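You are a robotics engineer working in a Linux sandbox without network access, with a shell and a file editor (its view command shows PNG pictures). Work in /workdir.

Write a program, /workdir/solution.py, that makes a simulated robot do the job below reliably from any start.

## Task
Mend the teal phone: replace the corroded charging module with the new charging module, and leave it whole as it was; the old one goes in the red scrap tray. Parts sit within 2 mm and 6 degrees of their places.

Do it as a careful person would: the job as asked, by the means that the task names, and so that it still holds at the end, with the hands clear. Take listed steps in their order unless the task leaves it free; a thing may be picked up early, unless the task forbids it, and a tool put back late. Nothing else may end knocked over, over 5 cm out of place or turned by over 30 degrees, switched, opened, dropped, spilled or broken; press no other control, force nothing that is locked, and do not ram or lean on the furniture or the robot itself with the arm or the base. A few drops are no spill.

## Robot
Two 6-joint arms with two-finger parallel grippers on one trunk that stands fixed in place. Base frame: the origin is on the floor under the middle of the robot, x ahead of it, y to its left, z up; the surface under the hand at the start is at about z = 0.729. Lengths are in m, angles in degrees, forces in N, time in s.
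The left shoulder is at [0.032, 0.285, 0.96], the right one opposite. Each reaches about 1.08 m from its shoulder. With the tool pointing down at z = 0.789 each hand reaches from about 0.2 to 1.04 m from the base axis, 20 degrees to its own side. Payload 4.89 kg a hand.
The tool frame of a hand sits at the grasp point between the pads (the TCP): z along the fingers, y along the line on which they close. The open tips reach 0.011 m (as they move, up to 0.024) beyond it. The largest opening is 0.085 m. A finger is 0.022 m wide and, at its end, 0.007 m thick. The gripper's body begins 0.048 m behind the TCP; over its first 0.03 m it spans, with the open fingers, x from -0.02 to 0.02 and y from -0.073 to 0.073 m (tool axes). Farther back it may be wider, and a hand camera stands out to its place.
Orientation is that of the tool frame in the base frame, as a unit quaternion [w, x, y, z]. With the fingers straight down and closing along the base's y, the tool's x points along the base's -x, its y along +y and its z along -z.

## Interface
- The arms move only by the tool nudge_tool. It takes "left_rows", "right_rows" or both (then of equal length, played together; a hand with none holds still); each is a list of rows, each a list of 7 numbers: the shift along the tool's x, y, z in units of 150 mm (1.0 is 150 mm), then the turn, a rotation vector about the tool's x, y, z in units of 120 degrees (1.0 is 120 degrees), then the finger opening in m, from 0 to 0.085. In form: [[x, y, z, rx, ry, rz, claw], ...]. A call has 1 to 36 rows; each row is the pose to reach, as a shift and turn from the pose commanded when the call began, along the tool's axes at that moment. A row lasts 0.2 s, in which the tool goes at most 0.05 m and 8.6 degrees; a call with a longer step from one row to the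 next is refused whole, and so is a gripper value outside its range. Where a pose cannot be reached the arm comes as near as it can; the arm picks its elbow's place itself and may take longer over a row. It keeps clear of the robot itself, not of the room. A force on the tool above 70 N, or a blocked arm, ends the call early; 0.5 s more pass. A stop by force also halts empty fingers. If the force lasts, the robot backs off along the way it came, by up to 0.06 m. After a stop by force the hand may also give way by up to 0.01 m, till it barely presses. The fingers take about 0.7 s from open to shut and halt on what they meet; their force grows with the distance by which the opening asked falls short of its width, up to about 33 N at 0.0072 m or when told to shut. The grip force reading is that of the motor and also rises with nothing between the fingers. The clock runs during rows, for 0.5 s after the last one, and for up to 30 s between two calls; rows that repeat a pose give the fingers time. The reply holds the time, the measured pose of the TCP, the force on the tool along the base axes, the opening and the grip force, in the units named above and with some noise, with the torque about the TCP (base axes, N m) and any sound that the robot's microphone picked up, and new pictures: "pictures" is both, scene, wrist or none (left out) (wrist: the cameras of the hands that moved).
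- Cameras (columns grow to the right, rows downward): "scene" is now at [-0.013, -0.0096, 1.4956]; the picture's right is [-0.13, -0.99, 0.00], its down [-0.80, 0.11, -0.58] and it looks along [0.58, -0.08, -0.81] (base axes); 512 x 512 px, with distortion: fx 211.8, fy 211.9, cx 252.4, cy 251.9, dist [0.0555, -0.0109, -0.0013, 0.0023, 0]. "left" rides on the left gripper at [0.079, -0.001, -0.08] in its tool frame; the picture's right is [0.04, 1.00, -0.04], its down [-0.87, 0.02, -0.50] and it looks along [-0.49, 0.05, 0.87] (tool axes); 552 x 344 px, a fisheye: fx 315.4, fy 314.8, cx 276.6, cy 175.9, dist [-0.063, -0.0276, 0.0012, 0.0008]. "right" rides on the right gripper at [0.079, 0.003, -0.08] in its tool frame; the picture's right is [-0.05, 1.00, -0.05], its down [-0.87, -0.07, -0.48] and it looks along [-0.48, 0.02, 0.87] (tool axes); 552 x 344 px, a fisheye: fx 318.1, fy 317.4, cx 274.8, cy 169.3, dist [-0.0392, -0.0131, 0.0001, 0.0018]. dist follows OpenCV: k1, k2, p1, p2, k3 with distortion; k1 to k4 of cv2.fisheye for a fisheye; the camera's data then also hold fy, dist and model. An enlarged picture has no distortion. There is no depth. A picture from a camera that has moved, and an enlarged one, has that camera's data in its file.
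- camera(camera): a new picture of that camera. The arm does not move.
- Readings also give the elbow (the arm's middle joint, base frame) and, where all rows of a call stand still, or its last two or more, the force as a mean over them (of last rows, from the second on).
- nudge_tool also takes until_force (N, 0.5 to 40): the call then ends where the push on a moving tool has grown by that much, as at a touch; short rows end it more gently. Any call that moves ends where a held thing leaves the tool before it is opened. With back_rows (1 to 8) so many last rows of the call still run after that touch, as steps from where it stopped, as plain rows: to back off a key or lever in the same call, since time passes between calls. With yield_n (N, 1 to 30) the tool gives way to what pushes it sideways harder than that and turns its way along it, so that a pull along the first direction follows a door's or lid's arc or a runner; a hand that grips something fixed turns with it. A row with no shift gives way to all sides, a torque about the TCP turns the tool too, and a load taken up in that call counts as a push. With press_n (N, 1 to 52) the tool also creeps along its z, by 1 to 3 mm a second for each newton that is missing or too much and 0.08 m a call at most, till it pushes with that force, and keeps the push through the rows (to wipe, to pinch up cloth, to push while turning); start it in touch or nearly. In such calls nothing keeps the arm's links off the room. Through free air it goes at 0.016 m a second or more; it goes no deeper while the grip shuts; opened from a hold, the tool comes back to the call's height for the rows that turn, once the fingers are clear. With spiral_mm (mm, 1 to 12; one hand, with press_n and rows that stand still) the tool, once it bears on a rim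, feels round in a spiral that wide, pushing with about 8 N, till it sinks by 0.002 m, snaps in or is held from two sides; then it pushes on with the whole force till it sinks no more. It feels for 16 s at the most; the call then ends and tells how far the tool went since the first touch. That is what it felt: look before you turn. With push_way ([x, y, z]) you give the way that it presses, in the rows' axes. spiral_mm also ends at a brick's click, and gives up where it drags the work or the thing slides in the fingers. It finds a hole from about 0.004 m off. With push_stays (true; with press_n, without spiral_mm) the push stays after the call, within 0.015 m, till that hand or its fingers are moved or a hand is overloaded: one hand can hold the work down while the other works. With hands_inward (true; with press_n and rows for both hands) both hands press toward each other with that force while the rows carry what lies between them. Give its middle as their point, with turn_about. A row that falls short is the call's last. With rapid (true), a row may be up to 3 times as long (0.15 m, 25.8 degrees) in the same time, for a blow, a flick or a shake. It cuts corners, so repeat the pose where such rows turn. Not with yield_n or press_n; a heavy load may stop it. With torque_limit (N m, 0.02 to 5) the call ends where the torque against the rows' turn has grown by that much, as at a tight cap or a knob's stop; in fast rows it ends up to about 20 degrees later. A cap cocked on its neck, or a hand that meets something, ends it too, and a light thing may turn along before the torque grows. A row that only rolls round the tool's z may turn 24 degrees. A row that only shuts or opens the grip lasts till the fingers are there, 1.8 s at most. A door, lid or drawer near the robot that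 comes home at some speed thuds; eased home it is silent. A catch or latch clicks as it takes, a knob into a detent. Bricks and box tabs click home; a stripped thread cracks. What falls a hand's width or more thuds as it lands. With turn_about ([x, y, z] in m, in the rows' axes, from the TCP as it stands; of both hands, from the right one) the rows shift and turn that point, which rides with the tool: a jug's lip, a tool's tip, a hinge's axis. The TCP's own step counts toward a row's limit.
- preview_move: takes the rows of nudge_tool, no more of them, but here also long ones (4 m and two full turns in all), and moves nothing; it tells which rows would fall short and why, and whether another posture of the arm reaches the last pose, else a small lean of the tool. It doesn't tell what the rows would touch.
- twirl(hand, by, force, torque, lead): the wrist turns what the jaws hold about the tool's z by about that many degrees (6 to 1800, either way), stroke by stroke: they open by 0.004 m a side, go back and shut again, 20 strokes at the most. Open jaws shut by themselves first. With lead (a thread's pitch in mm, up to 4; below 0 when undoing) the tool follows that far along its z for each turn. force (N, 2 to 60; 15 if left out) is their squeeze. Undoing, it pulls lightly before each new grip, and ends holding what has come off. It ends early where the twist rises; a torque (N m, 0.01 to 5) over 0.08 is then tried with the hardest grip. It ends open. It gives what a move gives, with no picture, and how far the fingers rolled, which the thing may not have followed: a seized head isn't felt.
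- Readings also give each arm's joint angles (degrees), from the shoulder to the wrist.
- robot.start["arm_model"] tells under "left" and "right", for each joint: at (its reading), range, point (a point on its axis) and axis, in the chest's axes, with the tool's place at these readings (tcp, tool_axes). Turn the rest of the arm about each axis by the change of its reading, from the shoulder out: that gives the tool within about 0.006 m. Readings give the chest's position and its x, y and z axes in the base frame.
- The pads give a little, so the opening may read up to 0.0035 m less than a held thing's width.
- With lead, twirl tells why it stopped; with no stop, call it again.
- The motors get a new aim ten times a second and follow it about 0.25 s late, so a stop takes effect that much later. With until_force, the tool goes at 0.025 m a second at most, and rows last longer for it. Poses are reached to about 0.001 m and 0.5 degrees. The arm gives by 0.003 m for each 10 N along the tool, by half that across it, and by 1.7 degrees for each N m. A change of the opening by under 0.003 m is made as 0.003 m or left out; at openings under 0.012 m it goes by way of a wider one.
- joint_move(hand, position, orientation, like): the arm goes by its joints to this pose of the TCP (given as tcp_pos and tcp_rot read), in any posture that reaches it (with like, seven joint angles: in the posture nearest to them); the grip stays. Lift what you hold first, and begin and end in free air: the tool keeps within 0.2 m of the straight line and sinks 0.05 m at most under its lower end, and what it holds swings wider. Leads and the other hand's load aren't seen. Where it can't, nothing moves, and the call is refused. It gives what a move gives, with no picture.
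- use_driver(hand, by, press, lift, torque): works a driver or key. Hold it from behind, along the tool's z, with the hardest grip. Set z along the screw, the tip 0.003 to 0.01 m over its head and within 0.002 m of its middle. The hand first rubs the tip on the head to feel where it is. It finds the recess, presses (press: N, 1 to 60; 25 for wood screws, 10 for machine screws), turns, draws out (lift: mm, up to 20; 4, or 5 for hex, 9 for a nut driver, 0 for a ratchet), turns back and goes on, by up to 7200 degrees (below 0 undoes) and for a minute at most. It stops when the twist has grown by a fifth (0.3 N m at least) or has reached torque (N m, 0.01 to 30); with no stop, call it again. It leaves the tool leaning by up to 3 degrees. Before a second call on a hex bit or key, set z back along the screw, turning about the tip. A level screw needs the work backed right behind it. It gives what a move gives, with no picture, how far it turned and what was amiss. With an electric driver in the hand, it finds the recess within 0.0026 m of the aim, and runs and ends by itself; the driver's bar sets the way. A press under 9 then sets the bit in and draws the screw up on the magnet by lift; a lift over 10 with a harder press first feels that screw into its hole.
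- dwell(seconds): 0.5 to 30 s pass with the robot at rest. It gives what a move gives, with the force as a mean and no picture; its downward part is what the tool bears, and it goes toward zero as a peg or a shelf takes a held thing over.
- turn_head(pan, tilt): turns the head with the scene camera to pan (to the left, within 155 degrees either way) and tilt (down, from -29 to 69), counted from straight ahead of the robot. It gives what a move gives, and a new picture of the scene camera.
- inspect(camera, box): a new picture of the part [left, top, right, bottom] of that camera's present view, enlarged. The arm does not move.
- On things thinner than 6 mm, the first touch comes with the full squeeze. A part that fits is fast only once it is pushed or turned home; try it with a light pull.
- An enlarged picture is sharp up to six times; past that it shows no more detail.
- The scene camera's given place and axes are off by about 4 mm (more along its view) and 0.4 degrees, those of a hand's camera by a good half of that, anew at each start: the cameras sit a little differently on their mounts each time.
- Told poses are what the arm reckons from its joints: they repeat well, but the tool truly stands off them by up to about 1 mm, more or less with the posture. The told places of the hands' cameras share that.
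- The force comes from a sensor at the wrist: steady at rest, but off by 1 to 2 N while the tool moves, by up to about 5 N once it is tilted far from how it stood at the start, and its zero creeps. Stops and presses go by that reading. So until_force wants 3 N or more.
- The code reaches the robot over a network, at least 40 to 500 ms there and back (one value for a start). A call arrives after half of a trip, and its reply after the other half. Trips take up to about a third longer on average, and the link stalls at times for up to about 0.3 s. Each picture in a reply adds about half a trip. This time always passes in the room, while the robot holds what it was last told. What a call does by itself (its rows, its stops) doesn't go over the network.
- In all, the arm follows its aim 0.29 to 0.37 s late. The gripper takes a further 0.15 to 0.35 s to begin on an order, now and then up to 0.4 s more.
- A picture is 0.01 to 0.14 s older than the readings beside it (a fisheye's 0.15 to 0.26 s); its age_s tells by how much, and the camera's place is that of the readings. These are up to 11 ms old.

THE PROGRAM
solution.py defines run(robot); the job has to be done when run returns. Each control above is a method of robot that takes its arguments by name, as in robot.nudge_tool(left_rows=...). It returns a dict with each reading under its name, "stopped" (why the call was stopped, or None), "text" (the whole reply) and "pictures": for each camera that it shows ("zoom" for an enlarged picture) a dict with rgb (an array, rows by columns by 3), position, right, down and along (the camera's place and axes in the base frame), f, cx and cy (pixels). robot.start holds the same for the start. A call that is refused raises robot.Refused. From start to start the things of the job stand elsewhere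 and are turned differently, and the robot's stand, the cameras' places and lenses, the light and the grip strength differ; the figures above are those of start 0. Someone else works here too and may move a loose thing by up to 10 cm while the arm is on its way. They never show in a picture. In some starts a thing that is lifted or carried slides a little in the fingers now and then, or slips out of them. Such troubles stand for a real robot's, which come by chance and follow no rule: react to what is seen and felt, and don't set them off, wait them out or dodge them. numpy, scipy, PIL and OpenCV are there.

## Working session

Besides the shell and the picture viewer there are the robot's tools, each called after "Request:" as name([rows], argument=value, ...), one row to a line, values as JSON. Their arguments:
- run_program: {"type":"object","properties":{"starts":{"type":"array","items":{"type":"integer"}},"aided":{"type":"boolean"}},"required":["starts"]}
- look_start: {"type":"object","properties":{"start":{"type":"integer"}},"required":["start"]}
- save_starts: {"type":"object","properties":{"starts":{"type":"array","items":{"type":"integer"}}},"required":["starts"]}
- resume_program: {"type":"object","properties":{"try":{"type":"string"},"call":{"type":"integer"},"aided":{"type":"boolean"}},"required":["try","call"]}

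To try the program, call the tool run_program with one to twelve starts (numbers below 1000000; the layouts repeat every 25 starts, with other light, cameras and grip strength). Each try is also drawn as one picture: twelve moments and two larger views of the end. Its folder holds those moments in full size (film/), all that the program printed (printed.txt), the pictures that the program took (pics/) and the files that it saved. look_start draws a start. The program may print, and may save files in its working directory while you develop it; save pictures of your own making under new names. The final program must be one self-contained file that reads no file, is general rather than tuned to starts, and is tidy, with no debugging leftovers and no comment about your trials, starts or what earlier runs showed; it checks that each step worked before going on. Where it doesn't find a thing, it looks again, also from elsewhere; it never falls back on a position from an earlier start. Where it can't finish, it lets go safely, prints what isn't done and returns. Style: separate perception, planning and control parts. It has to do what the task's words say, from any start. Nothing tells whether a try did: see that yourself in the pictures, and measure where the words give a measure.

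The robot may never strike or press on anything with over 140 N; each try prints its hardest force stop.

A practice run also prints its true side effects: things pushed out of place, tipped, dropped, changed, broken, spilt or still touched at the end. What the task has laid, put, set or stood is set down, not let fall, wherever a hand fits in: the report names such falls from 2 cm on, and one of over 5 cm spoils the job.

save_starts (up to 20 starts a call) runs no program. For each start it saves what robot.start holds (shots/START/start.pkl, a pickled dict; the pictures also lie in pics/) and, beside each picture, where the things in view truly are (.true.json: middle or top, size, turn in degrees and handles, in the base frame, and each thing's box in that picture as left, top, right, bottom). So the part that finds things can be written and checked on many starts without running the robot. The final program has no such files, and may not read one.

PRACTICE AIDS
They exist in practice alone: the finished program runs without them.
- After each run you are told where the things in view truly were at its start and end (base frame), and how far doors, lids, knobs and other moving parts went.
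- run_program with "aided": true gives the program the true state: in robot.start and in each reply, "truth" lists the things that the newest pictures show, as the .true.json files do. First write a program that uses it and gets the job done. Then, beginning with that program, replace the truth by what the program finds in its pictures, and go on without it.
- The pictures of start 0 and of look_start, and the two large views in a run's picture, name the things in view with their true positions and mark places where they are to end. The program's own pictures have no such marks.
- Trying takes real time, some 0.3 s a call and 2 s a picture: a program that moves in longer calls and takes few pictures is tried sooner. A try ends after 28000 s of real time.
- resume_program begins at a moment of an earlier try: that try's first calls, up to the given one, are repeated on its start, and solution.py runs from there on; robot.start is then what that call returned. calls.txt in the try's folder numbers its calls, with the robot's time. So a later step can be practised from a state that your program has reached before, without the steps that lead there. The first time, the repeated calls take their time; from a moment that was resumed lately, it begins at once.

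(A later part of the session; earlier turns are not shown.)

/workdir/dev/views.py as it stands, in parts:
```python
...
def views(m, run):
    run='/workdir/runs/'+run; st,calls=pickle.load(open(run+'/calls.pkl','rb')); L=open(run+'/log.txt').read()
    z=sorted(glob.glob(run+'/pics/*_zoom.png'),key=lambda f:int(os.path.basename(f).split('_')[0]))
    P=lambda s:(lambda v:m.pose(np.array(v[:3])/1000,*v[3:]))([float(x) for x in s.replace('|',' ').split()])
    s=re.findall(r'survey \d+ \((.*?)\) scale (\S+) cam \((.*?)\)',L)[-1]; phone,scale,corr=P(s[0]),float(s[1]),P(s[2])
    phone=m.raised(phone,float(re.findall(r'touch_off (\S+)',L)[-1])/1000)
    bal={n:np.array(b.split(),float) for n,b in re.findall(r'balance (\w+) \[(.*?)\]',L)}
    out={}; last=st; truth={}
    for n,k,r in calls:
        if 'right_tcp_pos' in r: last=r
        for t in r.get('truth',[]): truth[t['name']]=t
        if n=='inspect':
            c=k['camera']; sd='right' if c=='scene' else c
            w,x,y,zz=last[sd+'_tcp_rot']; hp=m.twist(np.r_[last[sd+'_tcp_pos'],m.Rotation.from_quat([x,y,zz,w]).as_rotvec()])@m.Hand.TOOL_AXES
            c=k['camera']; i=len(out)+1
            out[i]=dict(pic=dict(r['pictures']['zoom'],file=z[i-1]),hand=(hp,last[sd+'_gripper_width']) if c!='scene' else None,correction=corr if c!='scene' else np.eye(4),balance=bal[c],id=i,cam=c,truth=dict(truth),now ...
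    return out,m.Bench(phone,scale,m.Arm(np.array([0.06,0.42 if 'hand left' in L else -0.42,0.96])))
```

```bash
cd /workdir && sed -n 1000,1445p solution.py
```

```text
RAKE_STROKE = 0.012
TRAY_RAKES = 3

# Hand poses in the phone's frame that show the holder's screws from several sides.
SURVEY_STATIONS = (pose((0, 0.025, 0.105), yaw=85), pose((0, -0.025, 0.105), yaw=-85),
                   pose((-0.055, 0, 0.060)), pose((0.100, 0, 0.065)))

# Poses of the right hand; those of the left are their mirror images.
REST = pose((0.44, -0.31, 1.20))                            # clear of the other arm and of the head camera's view
STANDBY = pose((0.58, -0.30, 1.00))                         # while the other hand gets ready to take a part
OFFER = pose((0.50, -0.02, 0.99), yaw=45, pitch=-70)        # holding the part out to it


def interpolate(start, goal, pace):
    """Poses along a straight move, none farther from the last than a row allows."""
    change = untwist(inv(start) @ goal)
    count = int(np.ceil(max(np.linalg.norm(change[:3]) / pace, np.degrees(np.linalg.norm(change[3:])) / 8, 1) - 1e-6))
    return [start @ twist(change * (i + 1) / count) for i in range(count)]


# ======================================================================================================
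# Control
# ======================================================================================================

class Hand:
    """One arm and its gripper. Poses are of the grasp point: x away from the hand camera, z up the fingers."""

    TOOL_AXES = np.diag([-1.0, 1.0, -1.0, 1.0])
    TOUCH = 3.5                 # N
    SIDE_GIVE = 0.15 * MM       # per newton
    BACK_OFF = pose((0, 0, 0.07))

    def __init__(self, robot, side):
        self.robot, self.side = robot, side
        self.sounds = ""
        self.loaded = self.swung = False
        self._read(robot.start)
        self.aim = self.pose
        self.opening = min(self.width, MAX_OPENING)
        self.arm = Arm(np.add(robot.start["chest position"], robot.start["arm_model"][side]["point"][0]))

    def _read(self, reply):
        w, x, y, z = reply[f"{self.side}_tcp_rot"]
        tool = twist(np.r_[reply[f"{self.side}_tcp_pos"], Rotation.from_quat([x, y, z, w]).as_rotvec()])
        self.pose = tool @ self.TOOL_AXES
        self.width = reply[f"{self.side}_gripper_width"]
        self.force = np.array(reply[f"{self.side}_wrist_force"])
        self.sounds += " ".join(line for line in reply["text"].splitlines() if line.startswith("heard"))

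    def _play(self, poses, **options):
        """Send poses as rows; returns why the arm stopped early, or None."""
        for first in range(0, len(poses), 36):
            batch, start = poses[first:first + 36], self.aim
            changes = [untwist(self.TOOL_AXES @ inv(start) @ goal @ self.TOOL_AXES) for goal in batch]
            rows = [np.r_[change[:3] / 0.15, np.degrees(change[3:]) / 120, self.opening].tolist() for change in changes]
            reply = ask(self.robot, "nudge_tool", **{f"{self.side}_rows": rows}, **options)
            self._read(reply)
            self.aim = self.pose if "as far as the arm can" in reply["text"] else batch[-1]
            if reply["stopped"]:
                self.aim = self.pose
                if "row's line" in reply["stopped"]:
                    way = batch[-1][:3, 3] - start[:3, 3]
                    self.aim = shifted(start, way * ((self.pose - start)[:3, 3] @ way) / (way @ way + 1e-12))
                return reply["stopped"]
        return None

    def move(self, *goals, pace=0.03, settle=1, retries=3):
        poses = []
        for start, goal in zip((self.aim, *goals), goals):
            poses += interpolate(start, goal, pace)
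        stopped = self._play(poses + poses[-1:] * settle)
        if stopped and "left the tool" in stopped and retries and not self.loaded:
            # Empty fingers that spring back from a touch feel to the robot like a lost load.
            for goal in goals:
                self.move(goal, pace=pace, settle=settle, retries=retries - 1)
        elif stopped:
            raise Setback(stopped)

    def feel(self, goal, pace=1.0 * MM):
        """Creep toward a pose; returns whether something was touched: that is, felt twice in one place."""
        last = None
        while stopped := self._play(interpolate(self.aim, goal, pace) + [goal], until_force=self.TOUCH):
            if "as was asked" not in stopped:
                raise Setback(stopped)
            if self.loaded and not self.squeezes:
                raise Setback("the part has left the fingers")
            if last is not None and np.linalg.norm((self.pose - last)[:3, 3]) < 0.7 * MM:
                return True
            last = self.pose
        return False

    def short_of(self, goal):
        return (inv(goal) @ self.pose)[2, 3]

    def find_floor(self, goal):
        """Feel down into a narrow gap whose floor lies at about a pose, trying to either side if its rim is met."""
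        for aside in (0.0, 0.9 * MM, -0.9 * MM, 0.0):
            self.move(goal @ pose((aside, 0, max(self.short_of(goal), 3 * MM) + MM)), pace=2 * MM)
            self.feel(goal @ pose((aside, 0, -2 * MM)), pace=1.5 * MM)
            if self.short_of(goal) < 0.55 * MM:
                return

    def drag(self, goal):
        """From a touch, slide toward a pose with the fingertips bearing lightly on what is under them."""
        stopped = self._play(interpolate(self.aim, goal, 1.5 * MM), press_n=4, until_force=12)
        self.aim = self.pose
        if stopped and "as was asked" not in stopped:
            raise Setback(stopped)

    def bear_down(self, force):
        """From a touch, push straight down and keep the push till the hand is next moved."""
        down = -(self.aim @ self.TOOL_AXES)[2, :3]
        self._play([self.aim] * 10, press_n=force, push_way=down.tolist(), push_stays=True)
        self.aim = self.pose

    def travel(self, goal, level, opening=None, pace=0.03):
        """Rise to a level, cross over with the wrist turning the way that is open to it, and go to the goal."""
        level = max(level, min(self.aim[2, 3], goal[2, 3]))
        start, end = (at_height(place, max(level, place[2, 3])) for place in (self.aim, goal))
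        if opening is not None:
            if self.aim[2, 3] < level - 2 * MM:
                self.move(start, settle=0)
            self.opening = min(opening, MAX_OPENING)
        way = [start, end, goal]
        turn = self.arm.wrist_turn(end) - self.arm.wrist_turn(start)
        if abs(turn) > 120:
            first, second = start @ pose(yaw=turn / 2), end @ pose(yaw=-turn / 2)
            way.insert(1, first @ twist(untwist(inv(first) @ second) / 2))
        self.move(*way, pace=pace, settle=1 if abs(self.opening - self.width) < 0.01 else 4)
        # Rows count from the robot's own aim, which stops leave uncertain; in free air the pose shows it.
        drift = untwist(inv(self.aim) @ self.pose)
        slight = np.linalg.norm(drift[:3]) < 4 * MM and np.linalg.norm(drift[3:]) < np.radians(3)
        self.aim = self.aim @ twist(0.4 * drift) if slight else self.pose

    def swing_toward(self, goal, opening=None):
        """Go upright to a place short of a strongly tilted pose, and swing the fingers toward it there."""
        short = goal @ self.BACK_OFF
        self.travel(levelled(short), short[2, 3], opening)
        self.swung = True
        self.move(short)

    def point_down(self):
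        if self.swung:
            back = self.aim @ self.BACK_OFF
            self.move(back, levelled(back), pace=0.02)
            self.swung = False

    def withdraw(self, to=REST):
        self.point_down()
        self.travel(self.arm.own(to), 0.86)

    def set_fingers(self, opening):
        self.opening = float(np.clip(opening, 0, MAX_OPENING))
        self.move(self.aim, settle=2)

    @property
    def squeezes(self):
        return self.width > self.opening + 1.5 * MM

    def holds(self, width):
        return self.squeezes and abs(self.width - width) < 2 * MM

    def close_on(self, width, squeeze):
        self.set_fingers(width - 2 * MM)    # fingers that shut hard at once ride up on whatever they stand on
        self.set_fingers(width - squeeze)
        self.loaded = self.holds(width)
        return self.loaded

    def open_to(self, opening):
        self.loaded = False
        self.set_fingers(opening)

    def press(self, most):
        """Push straight down ever harder, from a touch, till something snaps or the force is reached."""
        start, rest = self.aim, self.force
        for _ in range(14):
            push = self.force - rest
            if "snap" in self.sounds or push[2] > most:
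                break
            self.move(shifted(self.aim, (*push[:2] * self.SIDE_GIVE, -2.0 * MM)), pace=2.0 * MM)
        self.move(raised(start, 2 * MM), pace=3 * MM)


# ======================================================================================================
# Looking round: perception for which the head or the hand has to move
# ======================================================================================================

WORK_AREA = np.array([0.70, 0.0, 0.757])        # middle of the hands' reach, at about the holder's height
FOUND = 0.72                                    # score at which a close look counts


class Scout:
    def __init__(self, robot, hands):
        self.robot, self.hand = robot, hands[0]
        self.wrists = {hand: Camera(robot, hand.side, robot.start["pictures"][hand.side], hand) for hand in hands}
        self.scene = Camera(robot, "scene", robot.start["pictures"]["scene"])
        self.bench = None
        self.landmarks = []                     # stations, each with where the screws show from it in the phone's frame
        self.first_view = None                  # of the bench, before any part was moved
        self.vain_hunts = 0                     # each makes the next look come from another side

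    @property
    def wrist(self):
        return self.wrists[self.hand]

    def face(self, point):
        x, y, z = point - self.scene.mount[:3, 3]
        reply = ask(self.robot, "turn_head", pan=float(np.degrees(np.arctan2(y, x))),
                    tilt=float(min(np.degrees(np.arctan2(-z, np.hypot(x, y))), 65)))
        self.scene.mount = told_pose(reply["pictures"]["scene"])

    # ---- the phone

    def find_phone(self):
        shapes = [Shape(CLOSED_PHONE, scale) for scale in USUAL_SCALE * np.array([0.94, 1.0, 1.06])]
        self.hand.withdraw()
        for aside in (0.0, 0.25, -0.25):
            centre = WORK_AREA + (0, aside, 0)
            self.face(centre)
            view = self.scene.look(square(centre, 0.31))
            sighting = best(search(view, shape, centre, 0.25) for shape in shapes)
            if sighting.score > 0.2:
                balance_white(view, sighting.pose)
                return view, sighting.pose
        raise Setback("the phone is not to be seen")

    def glance(self):
        """Where the head camera sees the phone and the tray."""
        self.bench = Bench(self.find_phone()[1], USUAL_SCALE, self.hand.arm)
        self.look_over_bench()
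        return self.bench.phone, self.bench.tray

    def look_at_holder(self, phone, station):
        self.hand.travel(self.hand.arm.leant(phone @ station, phone[2, 3]), phone[2, 3] + 0.06, opening=0.012)
        return self.wrist.look(apply(phone, SCREWS * (1.3, 2.4, 0) * MM))

    def measure_phone(self, phone):
        """Look at the holder's screws from several sides, which also shows how the hand camera truly sits."""
        views, scale = [], USUAL_SCALE
        self.wrist.correction = np.eye(4)
        for station in 2 * SURVEY_STATIONS:
            view = self.look_at_holder(phone, station)
            if not views:
                shape = Shape(CLOSED_PHONE, scale)
                phone = best(search(view, shape, view.slide(phone[:3, 3], phone[2, 3] + lift), 0.04,
                                    yaw_of(phone) + np.arange(-8, 9)) for lift in np.arange(-0.03, 0.031, 0.006)).pose
                balance_white(view, phone)
            views.append(view)
            marks = screw_marks(views, phone, scale)
            if len(marks) >= 3:
                phone, scale, self.wrist.correction, miss = survey_holder(marks, phone)
                if len(views) >= len(SURVEY_STATIONS) and len(marks) >= 9 and miss < 0.3:
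                    return phone, scale, views
        raise Setback("the holder's screws were not seen clearly")

    def touch_off(self, phone, scale):
        """Touch the cover to tie the camera's heights to the fingertips."""
        top, opening = Bench(phone, scale, self.hand.arm).touch(COVER, Hold(20, 0), Hold(20, 0, (-50, 0)))
        self.hand.travel(raised(top, 0.012), top[2, 3] + 0.02, opening)
        if not self.hand.feel(raised(top, -0.014)):
            raise Setback("the cover was not felt where it was seen")
        error = self.hand.pose[2, 3] - top[2, 3]
        self.hand.move(raised(top, error + 0.012))
        self.wrist.correction = shifted(self.wrist.correction, self.wrist.mount[2, :3] * error)
        return raised(phone, error)

    def survey(self):
        self.scene.correction = np.eye(4)
        view, seen = self.find_phone()
        phone, scale, views = self.measure_phone(seen)
        self.bench = Bench(self.touch_off(phone, scale), scale, self.hand.arm)
        self.scene.correction = pose((phone[:3, 3] - view.slide(seen[:3, 3], phone[2, 3])) @ view.told[:3, :3])
        screws = apply(self.bench.phone, SCREWS * self.bench.unit)
        shown = [apply(inv(self.bench.phone), screws_near(view, screws)[1]) for view in views]
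        self.landmarks = sorted(zip(2 * SURVEY_STATIONS, shown), key=lambda landmark: -len(landmark[1]))
        return self.bench

    def follow_phone(self):
        """See whether the holder has slid, as it may under a pull, and move the phone's frame along."""
        bench = self.bench
        for station, screws in self.landmarks:
            before, after = screws_near(self.look_at_holder(bench.phone, station), apply(bench.phone, screws))
            if len(before) < 2:
                continue
            for move in (np.eye(4), level_move(before, after)):
                if np.linalg.norm(apply(move, before) - after, axis=1).max() < 0.6 * MM:
                    return bench.move_phone(move)
        raise Setback("the holder is no longer where it stood")

    # ---- the mat and the tray

    def bench_centre(self, level, aside=0.0):
        return at_height(shifted(self.bench.phone, (-0.1, aside - 0.08, 0)), self.bench.level(level))[:3, 3]

    def look_over_bench(self):
        """Find the bare mat and the scrap tray with the head camera, turning the head if need be."""
        bench = self.bench
        self.hand.withdraw()
        for aside in (0.0, -0.25, 0.25):
            centre = self.bench_centre(MAT_LEVEL, aside)
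            if aside:
                self.face(centre)
            view = self.scene.look(square(centre, 0.33))
            if not aside:
                bench.mat_points, bench.mat_room = find_free_mat(view, centre, 0.36)
            self.first_view = self.first_view or view
            tray = find_tray(view, self.bench_centre(BOARD_LEVEL + TRAY_HEIGHT / 2, aside), 0.42)
            if tray.score > 0.5:
                bench.tray = tray.pose
                return
        raise Setback("the scrap tray is not to be seen")

    def tray_below(self, near):
        """Look for the tray round a place with the hand camera; returns whether it is there."""
        centre = np.r_[near[:2, 3], self.bench.level(BOARD_LEVEL + TRAY_HEIGHT / 2)]
        tray = find_tray(self.wrist.look(square(centre, 0.09)), centre, 0.16)
        self.bench.tray = tray.pose if tray.score > 0.3 else None
        return self.bench.tray is not None

    def lies_in_tray(self, part):
        bench, place = self.bench, self.bench.places[part]
        if not bench.at_tray_height(place):
            return False
        self.hand.travel(self.viewpoint(part, place, 0.085), bench.travel_level, MAX_OPENING)
        return self.tray_below(place) and bench.within_tray(place)

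    # ---- the parts

    def viewpoint(self, part, place, height, back=0.0):
        arm, turn = self.hand.arm, (0, 45, -45)[self.vain_hunts % 3]
        hover = self.bench.hover(self.bench.hold(part, place), place, height) @ pose(yaw=turn)
        return arm.leant(arm.turned_to(hover) @ pose((-back, 0, 0)), place[2, 3])

    def look_closely(self, part, place, margin):
        bench = self.bench
        opening = bench.width(bench.hold(part, place)) + 0.016
        self.hand.travel(self.viewpoint(part, place, 0.025), bench.travel_level, opening)
        return self.wrist.look(apply(place, bench.shapes[part].surround(margin)))

    def accept(self, sighting):
        """The pose of a sighting that is good enough, or None; the tray's walls hide some of what lies in it."""
        return sighting.pose if sighting.score > FOUND - 0.15 * self.bench.within_tray(sighting.pose) else None

    def confirm(self, part, place):
        """The exact pose of a part that lies within a few millimetres of a place, or None."""
        view = self.look_closely(part, place, 0.008)
        sighting = fit([view], self.bench.shapes[part], place, (3, 3, 1, 1.5, 1.5, 4),
                       sunk=self.bench.lies_in_seat(part, place) or self.bench.within_tray(place))
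        return self.accept(sighting)

    def seek(self, part, near, half):
        """The pose of a part that lies in any way within a square round a place, or None."""
        bench, shape = self.bench, self.bench.shapes[part]
        if not bench.within_reach(near):
            return None
        near = pose(near[:3, 3], yaw_of(bench.phone))
        self.hand.travel(self.viewpoint(part, near, 0.11, back=0.04), bench.travel_level, MAX_OPENING)
        wide = self.wrist.look(square(near[:3, 3], shape.radius / 2 + 0.08))
        rough = recognise(wide, shape, near[:3, 3], half, bench.resting_levels(part))
        if rough.score < 0.3 or not bench.within_reach(rough.pose):
            return None
        close = self.look_closely(part, rough.pose, 0.015)
        place = triangulate(wide, close, shape, rough.pose, sunk=bench.lies_in_seat(part, rough.pose)).pose
        sighting = best(fit([close], shape, place, (2, 2, 1.5, 3, 3, 3), sunk)
                        for sunk in {False, bench.over_phone(place) or bench.within_tray(place)})
        if part in UNDERSIDES.values() and bench.over_phone(place) and part.blocks[0].colour == "black":
            return None                     # the clamps and the phone's frame pass for a plain black underside
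        return self.accept(sighting)

    def newcomer(self, part):
        """Where the head camera sees something of a part's colour that was not there at first, or None."""
        self.hand.withdraw()
        view = self.scene.look(square(self.bench_centre(MAT_LEVEL), 0.33))
        place = find_newcomer(self.first_view, view, part.blocks[0].colour, self.bench_centre(BOARD_LEVEL + 8), 0.33,
                              self.bench.others(part))
        return place if place is not None and self.bench.within_reach(place) else None

    def lookalikes(self, part):
        """The places at which the head camera sees something like a part."""
        shape, doubtful = self.bench.shapes[part], []
        for y, x in product((-0.11, 0.11, -0.33, 0.33), (0.0, -0.23)):
            self.hand.withdraw()
            centre = np.r_[self.bench.phone[:2, 3] + (x, y), self.bench.level(BOARD_LEVEL) + shape.height]
            sighting = search(self.scene.look(square(centre, 0.125 + shape.radius / 2)), shape, centre, 0.125)
            if sighting.score > 0.45:
                yield sighting.pose
            else:
                doubtful.append(sighting)
        for sighting in sorted(doubtful, key=lambda s: -s.score)[:3]:
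            yield sighting.pose

    def hunt(self, part, last):
        """The side of a lost part that is up, and its pose."""
        if last is not None and (found := self.seek(part, last, 0.08)) is not None:
            return part, found
        underside, stray = UNDERSIDES[part], self.newcomer(part)
        rounds = [(part, [stray], 0.04), (underside, [stray], 0.04), (part, self.lookalikes(part), 0.08)]
        if stray is None or self.vain_hunts % 2:
            rounds.append((underside, [last], 0.08))
        for side, places, half in rounds:
            for near in places:
                if near is not None and (found := self.seek(side, near, half)) is not None:
                    return side, found
        self.vain_hunts += 1
        raise Setback(f"the {part.name} is not to be seen") if stray is None else Stray(part, stray)

    def locate(self, part):
        """Find a part and note its place; returns the side of it that is up."""
        bench = self.bench
        side = UNDERSIDES[part] if UNDERSIDES[part] in bench.places else part
        last = bench.places.get(side)
        found = None if last is None else self.confirm(side, last)
        if found is None:
            side, found = self.hunt(part, last)
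        if part == STRIP and abs(yaw_of(inv(last) @ found)) > 90:
            found = found @ pose(yaw=180)       # its ends look alike: keep it the way round that it was
        bench.note(side, found if tilt_of(found) > 2 else levelled(found))
        self.vain_hunts = 0
        return side

    def in_fingers(self, part, grip):
        """How a held part sits in the hand's frame, given how it last did, or None."""
        shape, hand = self.bench.shapes[part], self.hand
        view = self.wrist.look(apply(hand.pose @ grip, shape.surround(0.012)))
        freedom = (np.array([(3, 0.7, 2), (1, 4, 1.5)]) @ np.abs(grip[:3, :3])).ravel()
        sighting = fit([view], shape, hand.pose @ grip, freedom)
        if sighting.score < 0.85:
            tips = pose((0, 0, -finger_reach(hand.width)))
            slides = [tips @ pose((x * MM, 0, 0), pitch=pitch) @ inv(tips)
                      for x in range(-9, 10, 3) for pitch in (0, -8, 8, -18, 18)]
            sighting = best([sighting] + [fit([view], shape, hand.pose @ slide @ grip, freedom) for slide in slides])
        return inv(hand.pose) @ sighting.pose if sighting.score > FOUND - 0.1 else None


# ======================================================================================================
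# The job
# ======================================================================================================

ATTEMPTS = 12
SQUEEZE = 5.0 * MM          # how far the opening asked falls short of a held part's width
HARD_SQUEEZE = 8.0 * MM


class Repair:
    def __init__(self, robot):
        self.hand, self.helper = Hand(robot, "right"), Hand(robot, "left")
```

Request:
run_program(starts=[300,301,302,303,304,305,306,307,308,309,310,311])

```text
start 300: the program ran to its end; ended at 691 s after 319 calls; force stops 0; side effects: none; picture: runs/058_start300/film.png
truly, at the start (base frame, m): phone body middle [0.61, 0.039, 0.76], turned -108.0 degrees; charging module middle [0.57, -0.068, 0.746], turned -83.0 degrees; teal back cover middle [0.61, 0.039, 0.764], turned -108.0 degrees; scrap top [0.636, -0.201, 0.741], turned 148.0 degrees; red scrap tray middle [0.636, -0.201, 0.747], turned 148.0 degrees; port repair parts board middle [0.63, 0.058, 0.736], turned -91.0 degrees; phone holder middle [0.61, 0.039, 0.747], turned -108.0 degrees
truly, at the end (base frame, m): phone body middle [0.61, 0.039, 0.76], turned -108.0 degrees; charging module middle [0.564, 0.053, 0.761], turned -108.0 degrees; teal back cover middle [0.61, 0.039, 0.764], turned -108.0 degrees; corroded charging module middle [0.639, -0.208, 0.743], turned -125.0 degrees; scrap top [0.637, -0.201, 0.741], turned 148.0 degrees
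Trying again: stopped in row 9 (right hand): the held thing left the tool; the commanded pose is now the measured one
The phone is mended and the corroded module lies in the scrap tray.

start 301: the program ran to its end; ended at 603 s after 293 calls; force stops 0; side effects: none; picture: runs/058_start301/film.png
truly, at the start (base frame, m): phone body middle [0.671, -0.045, 0.765], turned -90.0 degrees; charging module middle [0.6, -0.148, 0.752], turned -95.0 degrees; teal back cover middle [0.671, -0.045, 0.769], turned -90.0 degrees; scrap top [0.671, -0.291, 0.746], turned 170.0 degrees; port repair parts board middle [0.673, -0.022, 0.742], turned -95.0 degrees; phone holder middle [0.671, -0.045, 0.752], turned -90.0 degrees; red scrap tray middle [0.671, -0.291, 0.752], turned 170.0 degrees
truly, at the end (base frame, m): phone body middle [0.671, -0.045, 0.765], turned -90.0 degrees; charging module middle [0.624, -0.045, 0.766], turned -90.0 degrees; teal back cover middle [0.671, -0.045, 0.769], turned -90.0 degrees; corroded charging module middle [0.665, -0.298, 0.748], turned 90.0 degrees; scrap top [0.672, -0.291, 0.746], turned 170.0 degrees
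The phone is mended and the corroded module lies in the scrap tray.

start 302: the program ran to its end; ended at 583 s after 316 calls; force stops 0; side effects: none; picture: runs/058_start302/film.png
truly, at the start (base frame, m): phone body middle [0.656, 0.054, 0.755], turned -78.0 degrees; charging module middle [0.6, -0.086, 0.741], turned -86.0 degrees; teal back cover middle [0.656, 0.054, 0.758], turned -78.0 degrees; scrap top [0.7, -0.172, 0.735], turned 151.0 degrees; red scrap tray middle [0.7, -0.172, 0.741], turned 151.0 degrees; phone holder middle [0.656, 0.054, 0.741], turned -78.0 degrees; port repair parts board middle [0.652, 0.052, 0.731], turned -86.0 degrees; port repair leaflet middle [0.919, 0.07, 0.856], turned -83.0 degrees
truly, at the end (base frame, m): phone body middle [0.656, 0.054, 0.755], turned -78.0 degrees; charging module middle [0.609, 0.044, 0.755], turned -78.0 degrees; teal back cover middle [0.656, 0.054, 0.758], turned -78.0 degrees; corroded charging module middle [0.705, -0.177, 0.737], turned -120.0 degrees; scrap top [0.7, -0.172, 0.735], turned 151.0 degrees
Trying again: stopped in row 10 (right hand): the held thing left the tool; the commanded pose is now the measured one
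The phone is mended and the corroded module lies in the scrap tray.

start 303: the program ran to its end; ended at 585 s after 302 calls; force stops 0; side effects: none; picture: runs/058_start303/film.png
truly, at the start (base frame, m): phone body middle [0.69, 0.018, 0.768], turned -81.0 degrees; charging module middle [0.639, -0.098, 0.756], turned -115.0 degrees; teal back cover middle [0.69, 0.018, 0.772], turned -81.0 degrees; scrap top [0.7, -0.202, 0.75], turned -52.0 degrees; red scrap tray middle [0.7, -0.202, 0.756], turned -52.0 degrees; port repair parts board middle [0.695, 0.033, 0.746], turned -87.0 degrees; phone holder middle [0.69, 0.018, 0.755], turned -81.0 degrees; port repair leaflet middle [0.966, 0.088, 0.871], turned -86.0 degrees
truly, at the end (base frame, m): phone body middle [0.69, 0.018, 0.768], turned -81.0 degrees; charging module middle [0.646, 0.011, 0.769], turned -81.0 degrees; teal back cover middle [0.69, 0.018, 0.772], turned -81.0 degrees; corroded charging module middle [0.703, -0.205, 0.752], turned -140.0 degrees; scrap top [0.7, -0.202, 0.75], turned -52.0 degrees
The phone is mended and the corroded module lies in the scrap tray.

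start 304: the program ran to its end; ended at 571 s after 301 calls; force stops 0; side effects: none; picture: runs/058_start304/film.png
truly, at the start (base frame, m): phone body middle [0.61, 0.043, 0.766], turned -72.0 degrees; charging module middle [0.564, -0.101, 0.753], turned -92.0 degrees; teal back cover middle [0.61, 0.043, 0.769], turned -72.0 degrees; scrap top [0.633, -0.192, 0.747], turned -91.0 degrees; red scrap tray middle [0.633, -0.192, 0.753], turned -91.0 degrees; phone holder middle [0.61, 0.043, 0.753], turned -72.0 degrees; port repair parts board middle [0.629, 0.032, 0.743], turned -92.0 degrees; port repair leaflet middle [0.902, 0.03, 0.868], turned -91.0 degrees
truly, at the end (base frame, m): phone body middle [0.611, 0.043, 0.766], turned -72.0 degrees; charging module middle [0.566, 0.029, 0.767], turned -72.0 degrees; teal back cover middle [0.611, 0.043, 0.769], turned -72.0 degrees; corroded charging module middle [0.631, -0.195, 0.749], turned 180.0 degrees; scrap top [0.633, -0.192, 0.747], turned -91.0 degrees
The phone is mended and the corroded module lies in the scrap tray.

start 305: the program ran to its end; ended at 608 s after 325 calls; force stops 0; side effects: none; picture: runs/058_start305/film.png
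truly, at the start (base frame, m): phone body middle [0.729, -0.086, 0.751], turned -75.0 degrees; charging module middle [0.664, -0.222, 0.738], turned 105.0 degrees; teal back cover middle [0.729, -0.086, 0.754], turned -75.0 degrees; scrap top [0.751, -0.34, 0.732], turned -171.0 degrees; red scrap tray middle [0.751, -0.34, 0.738], turned -171.0 degrees; phone holder middle [0.729, -0.086, 0.738], turned -75.0 degrees; port repair parts board middle [0.738, -0.101, 0.728], turned -94.0 degrees
truly, at the end (base frame, m): phone body middle [0.729, -0.086, 0.751], turned -75.0 degrees; charging module middle [0.685, -0.098, 0.752], turned -75.0 degrees; teal back cover middle [0.729, -0.086, 0.754], turned -75.0 degrees; corroded charging module middle [0.745, -0.332, 0.734], turned 90.0 degrees; scrap top [0.751, -0.34, 0.732], turned -171.0 degrees
The phone is mended and the corroded module lies in the scrap tray.

start 306: the program ran to its end; ended at 586 s after 298 calls; force stops 0; side effects: none; picture: runs/058_start306/film.png
truly, at the start (base frame, m): phone body middle [0.631, 0.03, 0.758], turned -75.0 degrees; charging module middle [0.607, -0.09, 0.743], turned -102.0 degrees; teal back cover middle [0.631, 0.03, 0.761], turned -75.0 degrees; scrap top [0.697, -0.16, 0.737], turned 32.0 degrees; port repair parts board middle [0.657, 0.043, 0.733], turned -86.0 degrees; phone holder middle [0.631, 0.03, 0.744], turned -75.0 degrees; red scrap tray middle [0.697, -0.16, 0.743], turned 32.0 degrees; port repair leaflet middle [0.923, 0.037, 0.858], turned -87.0 degrees
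truly, at the end (base frame, m): phone body middle [0.631, 0.03, 0.758], turned -75.0 degrees; charging module middle [0.583, 0.017, 0.758], turned -75.0 degrees; teal back cover middle [0.631, 0.03, 0.761], turned -75.0 degrees; corroded charging module middle [0.691, -0.159, 0.739], turned 125.0 degrees; scrap top [0.697, -0.16, 0.737], turned 32.0 degrees
The phone is mended and the corroded module lies in the scrap tray.

start 307: the program ran to its end; ended at 654 s after 296 calls; force stops 0; side effects: none; picture: runs/058_start307/film.png
truly, at the start (base frame, m): phone body middle [0.644, -0.036, 0.755], turned -102.0 degrees; charging module middle [0.589, -0.144, 0.741], turned -93.0 degrees; teal back cover middle [0.644, -0.036, 0.758], turned -102.0 degrees; scrap top [0.641, -0.247, 0.735], turned 4.0 degrees; phone holder middle [0.644, -0.036, 0.742], turned -102.0 degrees; red scrap tray middle [0.641, -0.247, 0.741], turned 4.0 degrees; port repair parts board middle [0.658, -0.02, 0.732], turned -93.0 degrees
truly, at the end (base frame, m): phone body middle [0.644, -0.036, 0.755], turned -102.0 degrees; charging module middle [0.598, -0.026, 0.756], turned -102.0 degrees; teal back cover middle [0.644, -0.036, 0.758], turned -102.0 degrees; corroded charging module middle [0.636, -0.24, 0.737], turned 90.0 degrees; scrap top [0.642, -0.247, 0.735], turned 4.0 degrees
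The phone is mended and the corroded module lies in the scrap tray.

start 308: the program ran to its end; ended at 688 s after 363 calls; force stops 0; side effects: none; picture: runs/058_start308/film.png
truly, at the start (base frame, m): phone body middle [0.675, -0.054, 0.754], turned -76.0 degrees; charging module middle [0.599, -0.167, 0.741], turned -89.0 degrees; teal back cover middle [0.675, -0.054, 0.758], turned -76.0 degrees; scrap top [0.688, -0.27, 0.735], turned 99.0 degrees; red scrap tray middle [0.688, -0.27, 0.741], turned 99.0 degrees; phone holder middle [0.675, -0.054, 0.741], turned -76.0 degrees; port repair parts board middle [0.671, -0.04, 0.731], turned -93.0 degrees; port repair leaflet middle [0.94, -0.049, 0.856], turned -95.0 degrees
truly, at the end (base frame, m): phone body middle [0.676, -0.053, 0.754], turned -76.0 degrees; charging module middle [0.63, -0.065, 0.755], turned -76.0 degrees; teal back cover middle [0.676, -0.053, 0.758], turned -76.0 degrees; corroded charging module middle [0.687, -0.274, 0.737], turned -170.0 degrees; scrap top [0.688, -0.27, 0.735], turned 99.0 degrees
Trying again: the fingers do not get down beside the back cover
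Trying again: stopped in row 3 (right hand): the held thing left the tool; the commanded pose is now the measured one
The phone is mended and the corroded module lies in the scrap tray.

start 309: the program ran to its end; ended at 585 s after 304 calls; force stops 0; side effects: none; picture: runs/058_start309/film.png
truly, at the start (base frame, m): phone body middle [0.64, 0.074, 0.757], turned -92.0 degrees; charging module middle [0.621, -0.042, 0.743], turned -75.0 degrees; teal back cover middle [0.64, 0.074, 0.76], turned -92.0 degrees; scrap top [0.721, -0.122, 0.737], turned -103.0 degrees; red scrap tray middle [0.721, -0.122, 0.743], turned -103.0 degrees; port repair parts board middle [0.666, 0.088, 0.733], turned -83.0 degrees; phone holder middle [0.64, 0.074, 0.743], turned -92.0 degrees; port repair leaflet middle [0.931, 0.137, 0.859], turned -86.0 degrees
truly, at the end (base frame, m): phone body middle [0.64, 0.074, 0.757], turned -91.0 degrees; charging module middle [0.593, 0.075, 0.757], turned -91.0 degrees; teal back cover middle [0.64, 0.074, 0.76], turned -91.0 degrees; corroded charging module middle [0.715, -0.127, 0.74], turned 165.0 degrees; scrap top [0.721, -0.122, 0.737], turned -103.0 degrees
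The phone is mended and the corroded module lies in the scrap tray.

start 310: the program ran to its end; ended at 680 s after 315 calls; force stops 0; side effects: none; picture: runs/058_start310/film.png
truly, at the start (base frame, m): phone body middle [0.656, -0.026, 0.768], turned -108.0 degrees; charging module middle [0.591, -0.147, 0.755], turned -94.0 degrees; teal back cover middle [0.656, -0.026, 0.771], turned -108.0 degrees; scrap top [0.668, -0.291, 0.749], turned -75.0 degrees; phone holder middle [0.656, -0.026, 0.754], turned -108.0 degrees; port repair parts board middle [0.658, -0.022, 0.745], turned -93.0 degrees; red scrap tray middle [0.668, -0.291, 0.754], turned -75.0 degrees; port repair leaflet middle [0.924, -0.038, 0.869], turned -96.0 degrees
truly, at the end (base frame, m): phone body middle [0.657, -0.026, 0.768], turned -108.0 degrees; charging module middle [0.612, -0.011, 0.768], turned -108.0 degrees; teal back cover middle [0.657, -0.026, 0.771], turned -108.0 degrees; corroded charging module middle [0.669, -0.296, 0.751], turned -165.0 degrees; scrap top [0.668, -0.291, 0.749], turned -75.0 degrees
Trying again: stopped in row 8 (right hand): the held thing left the tool; the commanded pose is now the measured one
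The phone is mended and the corroded module lies in the scrap tray.

start 311: the program ran to its end; ended at 558 s after 303 calls; force stops 0; side effects: none; picture: runs/058_start311/film.png
truly, at the start (base frame, m): phone body middle [0.789, 0.096, 0.759], turned -104.0 degrees; charging module middle [0.758, -0.031, 0.746], turned -92.0 degrees; teal back cover middle [0.789, 0.096, 0.762], turned -104.0 degrees; scrap top [0.853, -0.117, 0.741], turned 21.0 degrees; red scrap tray middle [0.853, -0.117, 0.747], turned 21.0 degrees; phone holder middle [0.789, 0.096, 0.746], turned -104.0 degrees; port repair parts board middle [0.822, 0.098, 0.737], turned -89.0 degrees
truly, at the end (base frame, m): phone body middle [0.79, 0.096, 0.759], turned -104.0 degrees; charging module middle [0.746, 0.107, 0.759], turned -104.0 degrees; teal back cover middle [0.79, 0.096, 0.762], turned -104.0 degrees; corroded charging module middle [0.86, -0.114, 0.743], turned -62.0 degrees; scrap top [0.853, -0.117, 0.741], turned 21.0 degrees
The phone is mended and the corroded module lies in the scrap tray.
```

```bash
cd /workdir && cp solution.py old/final_058.py && cp -r src old/src_058
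cat > dev/ends.py <<'E'
import sys,glob,cv2,numpy as np
run=sys.argv[1]; idx=[int(i) for i in sys.argv[2].split(',')]
dirs=sorted(glob.glob(f'runs/{run}_start*'),key=lambda d:int(d.split('start')[1]))
tiles=[]
W,H=250,190
for d in dirs:
    z=sorted(glob.glob(d+'/pics/*_zoom.png'))
    for i in idx:
        im=cv2.imread(z[i]); s=min(W/im.shape[1],H/im.shape[0]); im=cv2.resize(im,None,fx=s,fy=s,interpolation=cv2.INTER_AREA)
        t=np.zeros((H,W,3),np.uint8); t[:im.shape[0],:im.shape[1]]=im[:H,:W]
        cv2.putText(t,d.split('start')[1]+f' {i}',(3,16),0,0.55,(0,255,255),2); tiles.append(t)
cols=2*len(idx)
while len(tiles)%cols: tiles.append(np.zeros((H,W,3),np.uint8))
cv2.imwrite(sys.argv[3],np.vstack([np.hstack(tiles[i:i+cols]) for i in range(0,len(tiles),cols)]))
E
python3 dev/ends.py 058 -6,-3,-1 /tmp/e58.png; python3 dev/ends.py 058 -18,-14,-10 /tmp/e58b.png; ls runs/058_start308; ls runs/058_start308/pics | wc -l
```

```text
calls.txt
film
film.png
pics
printed.txt
solution.py
136
```

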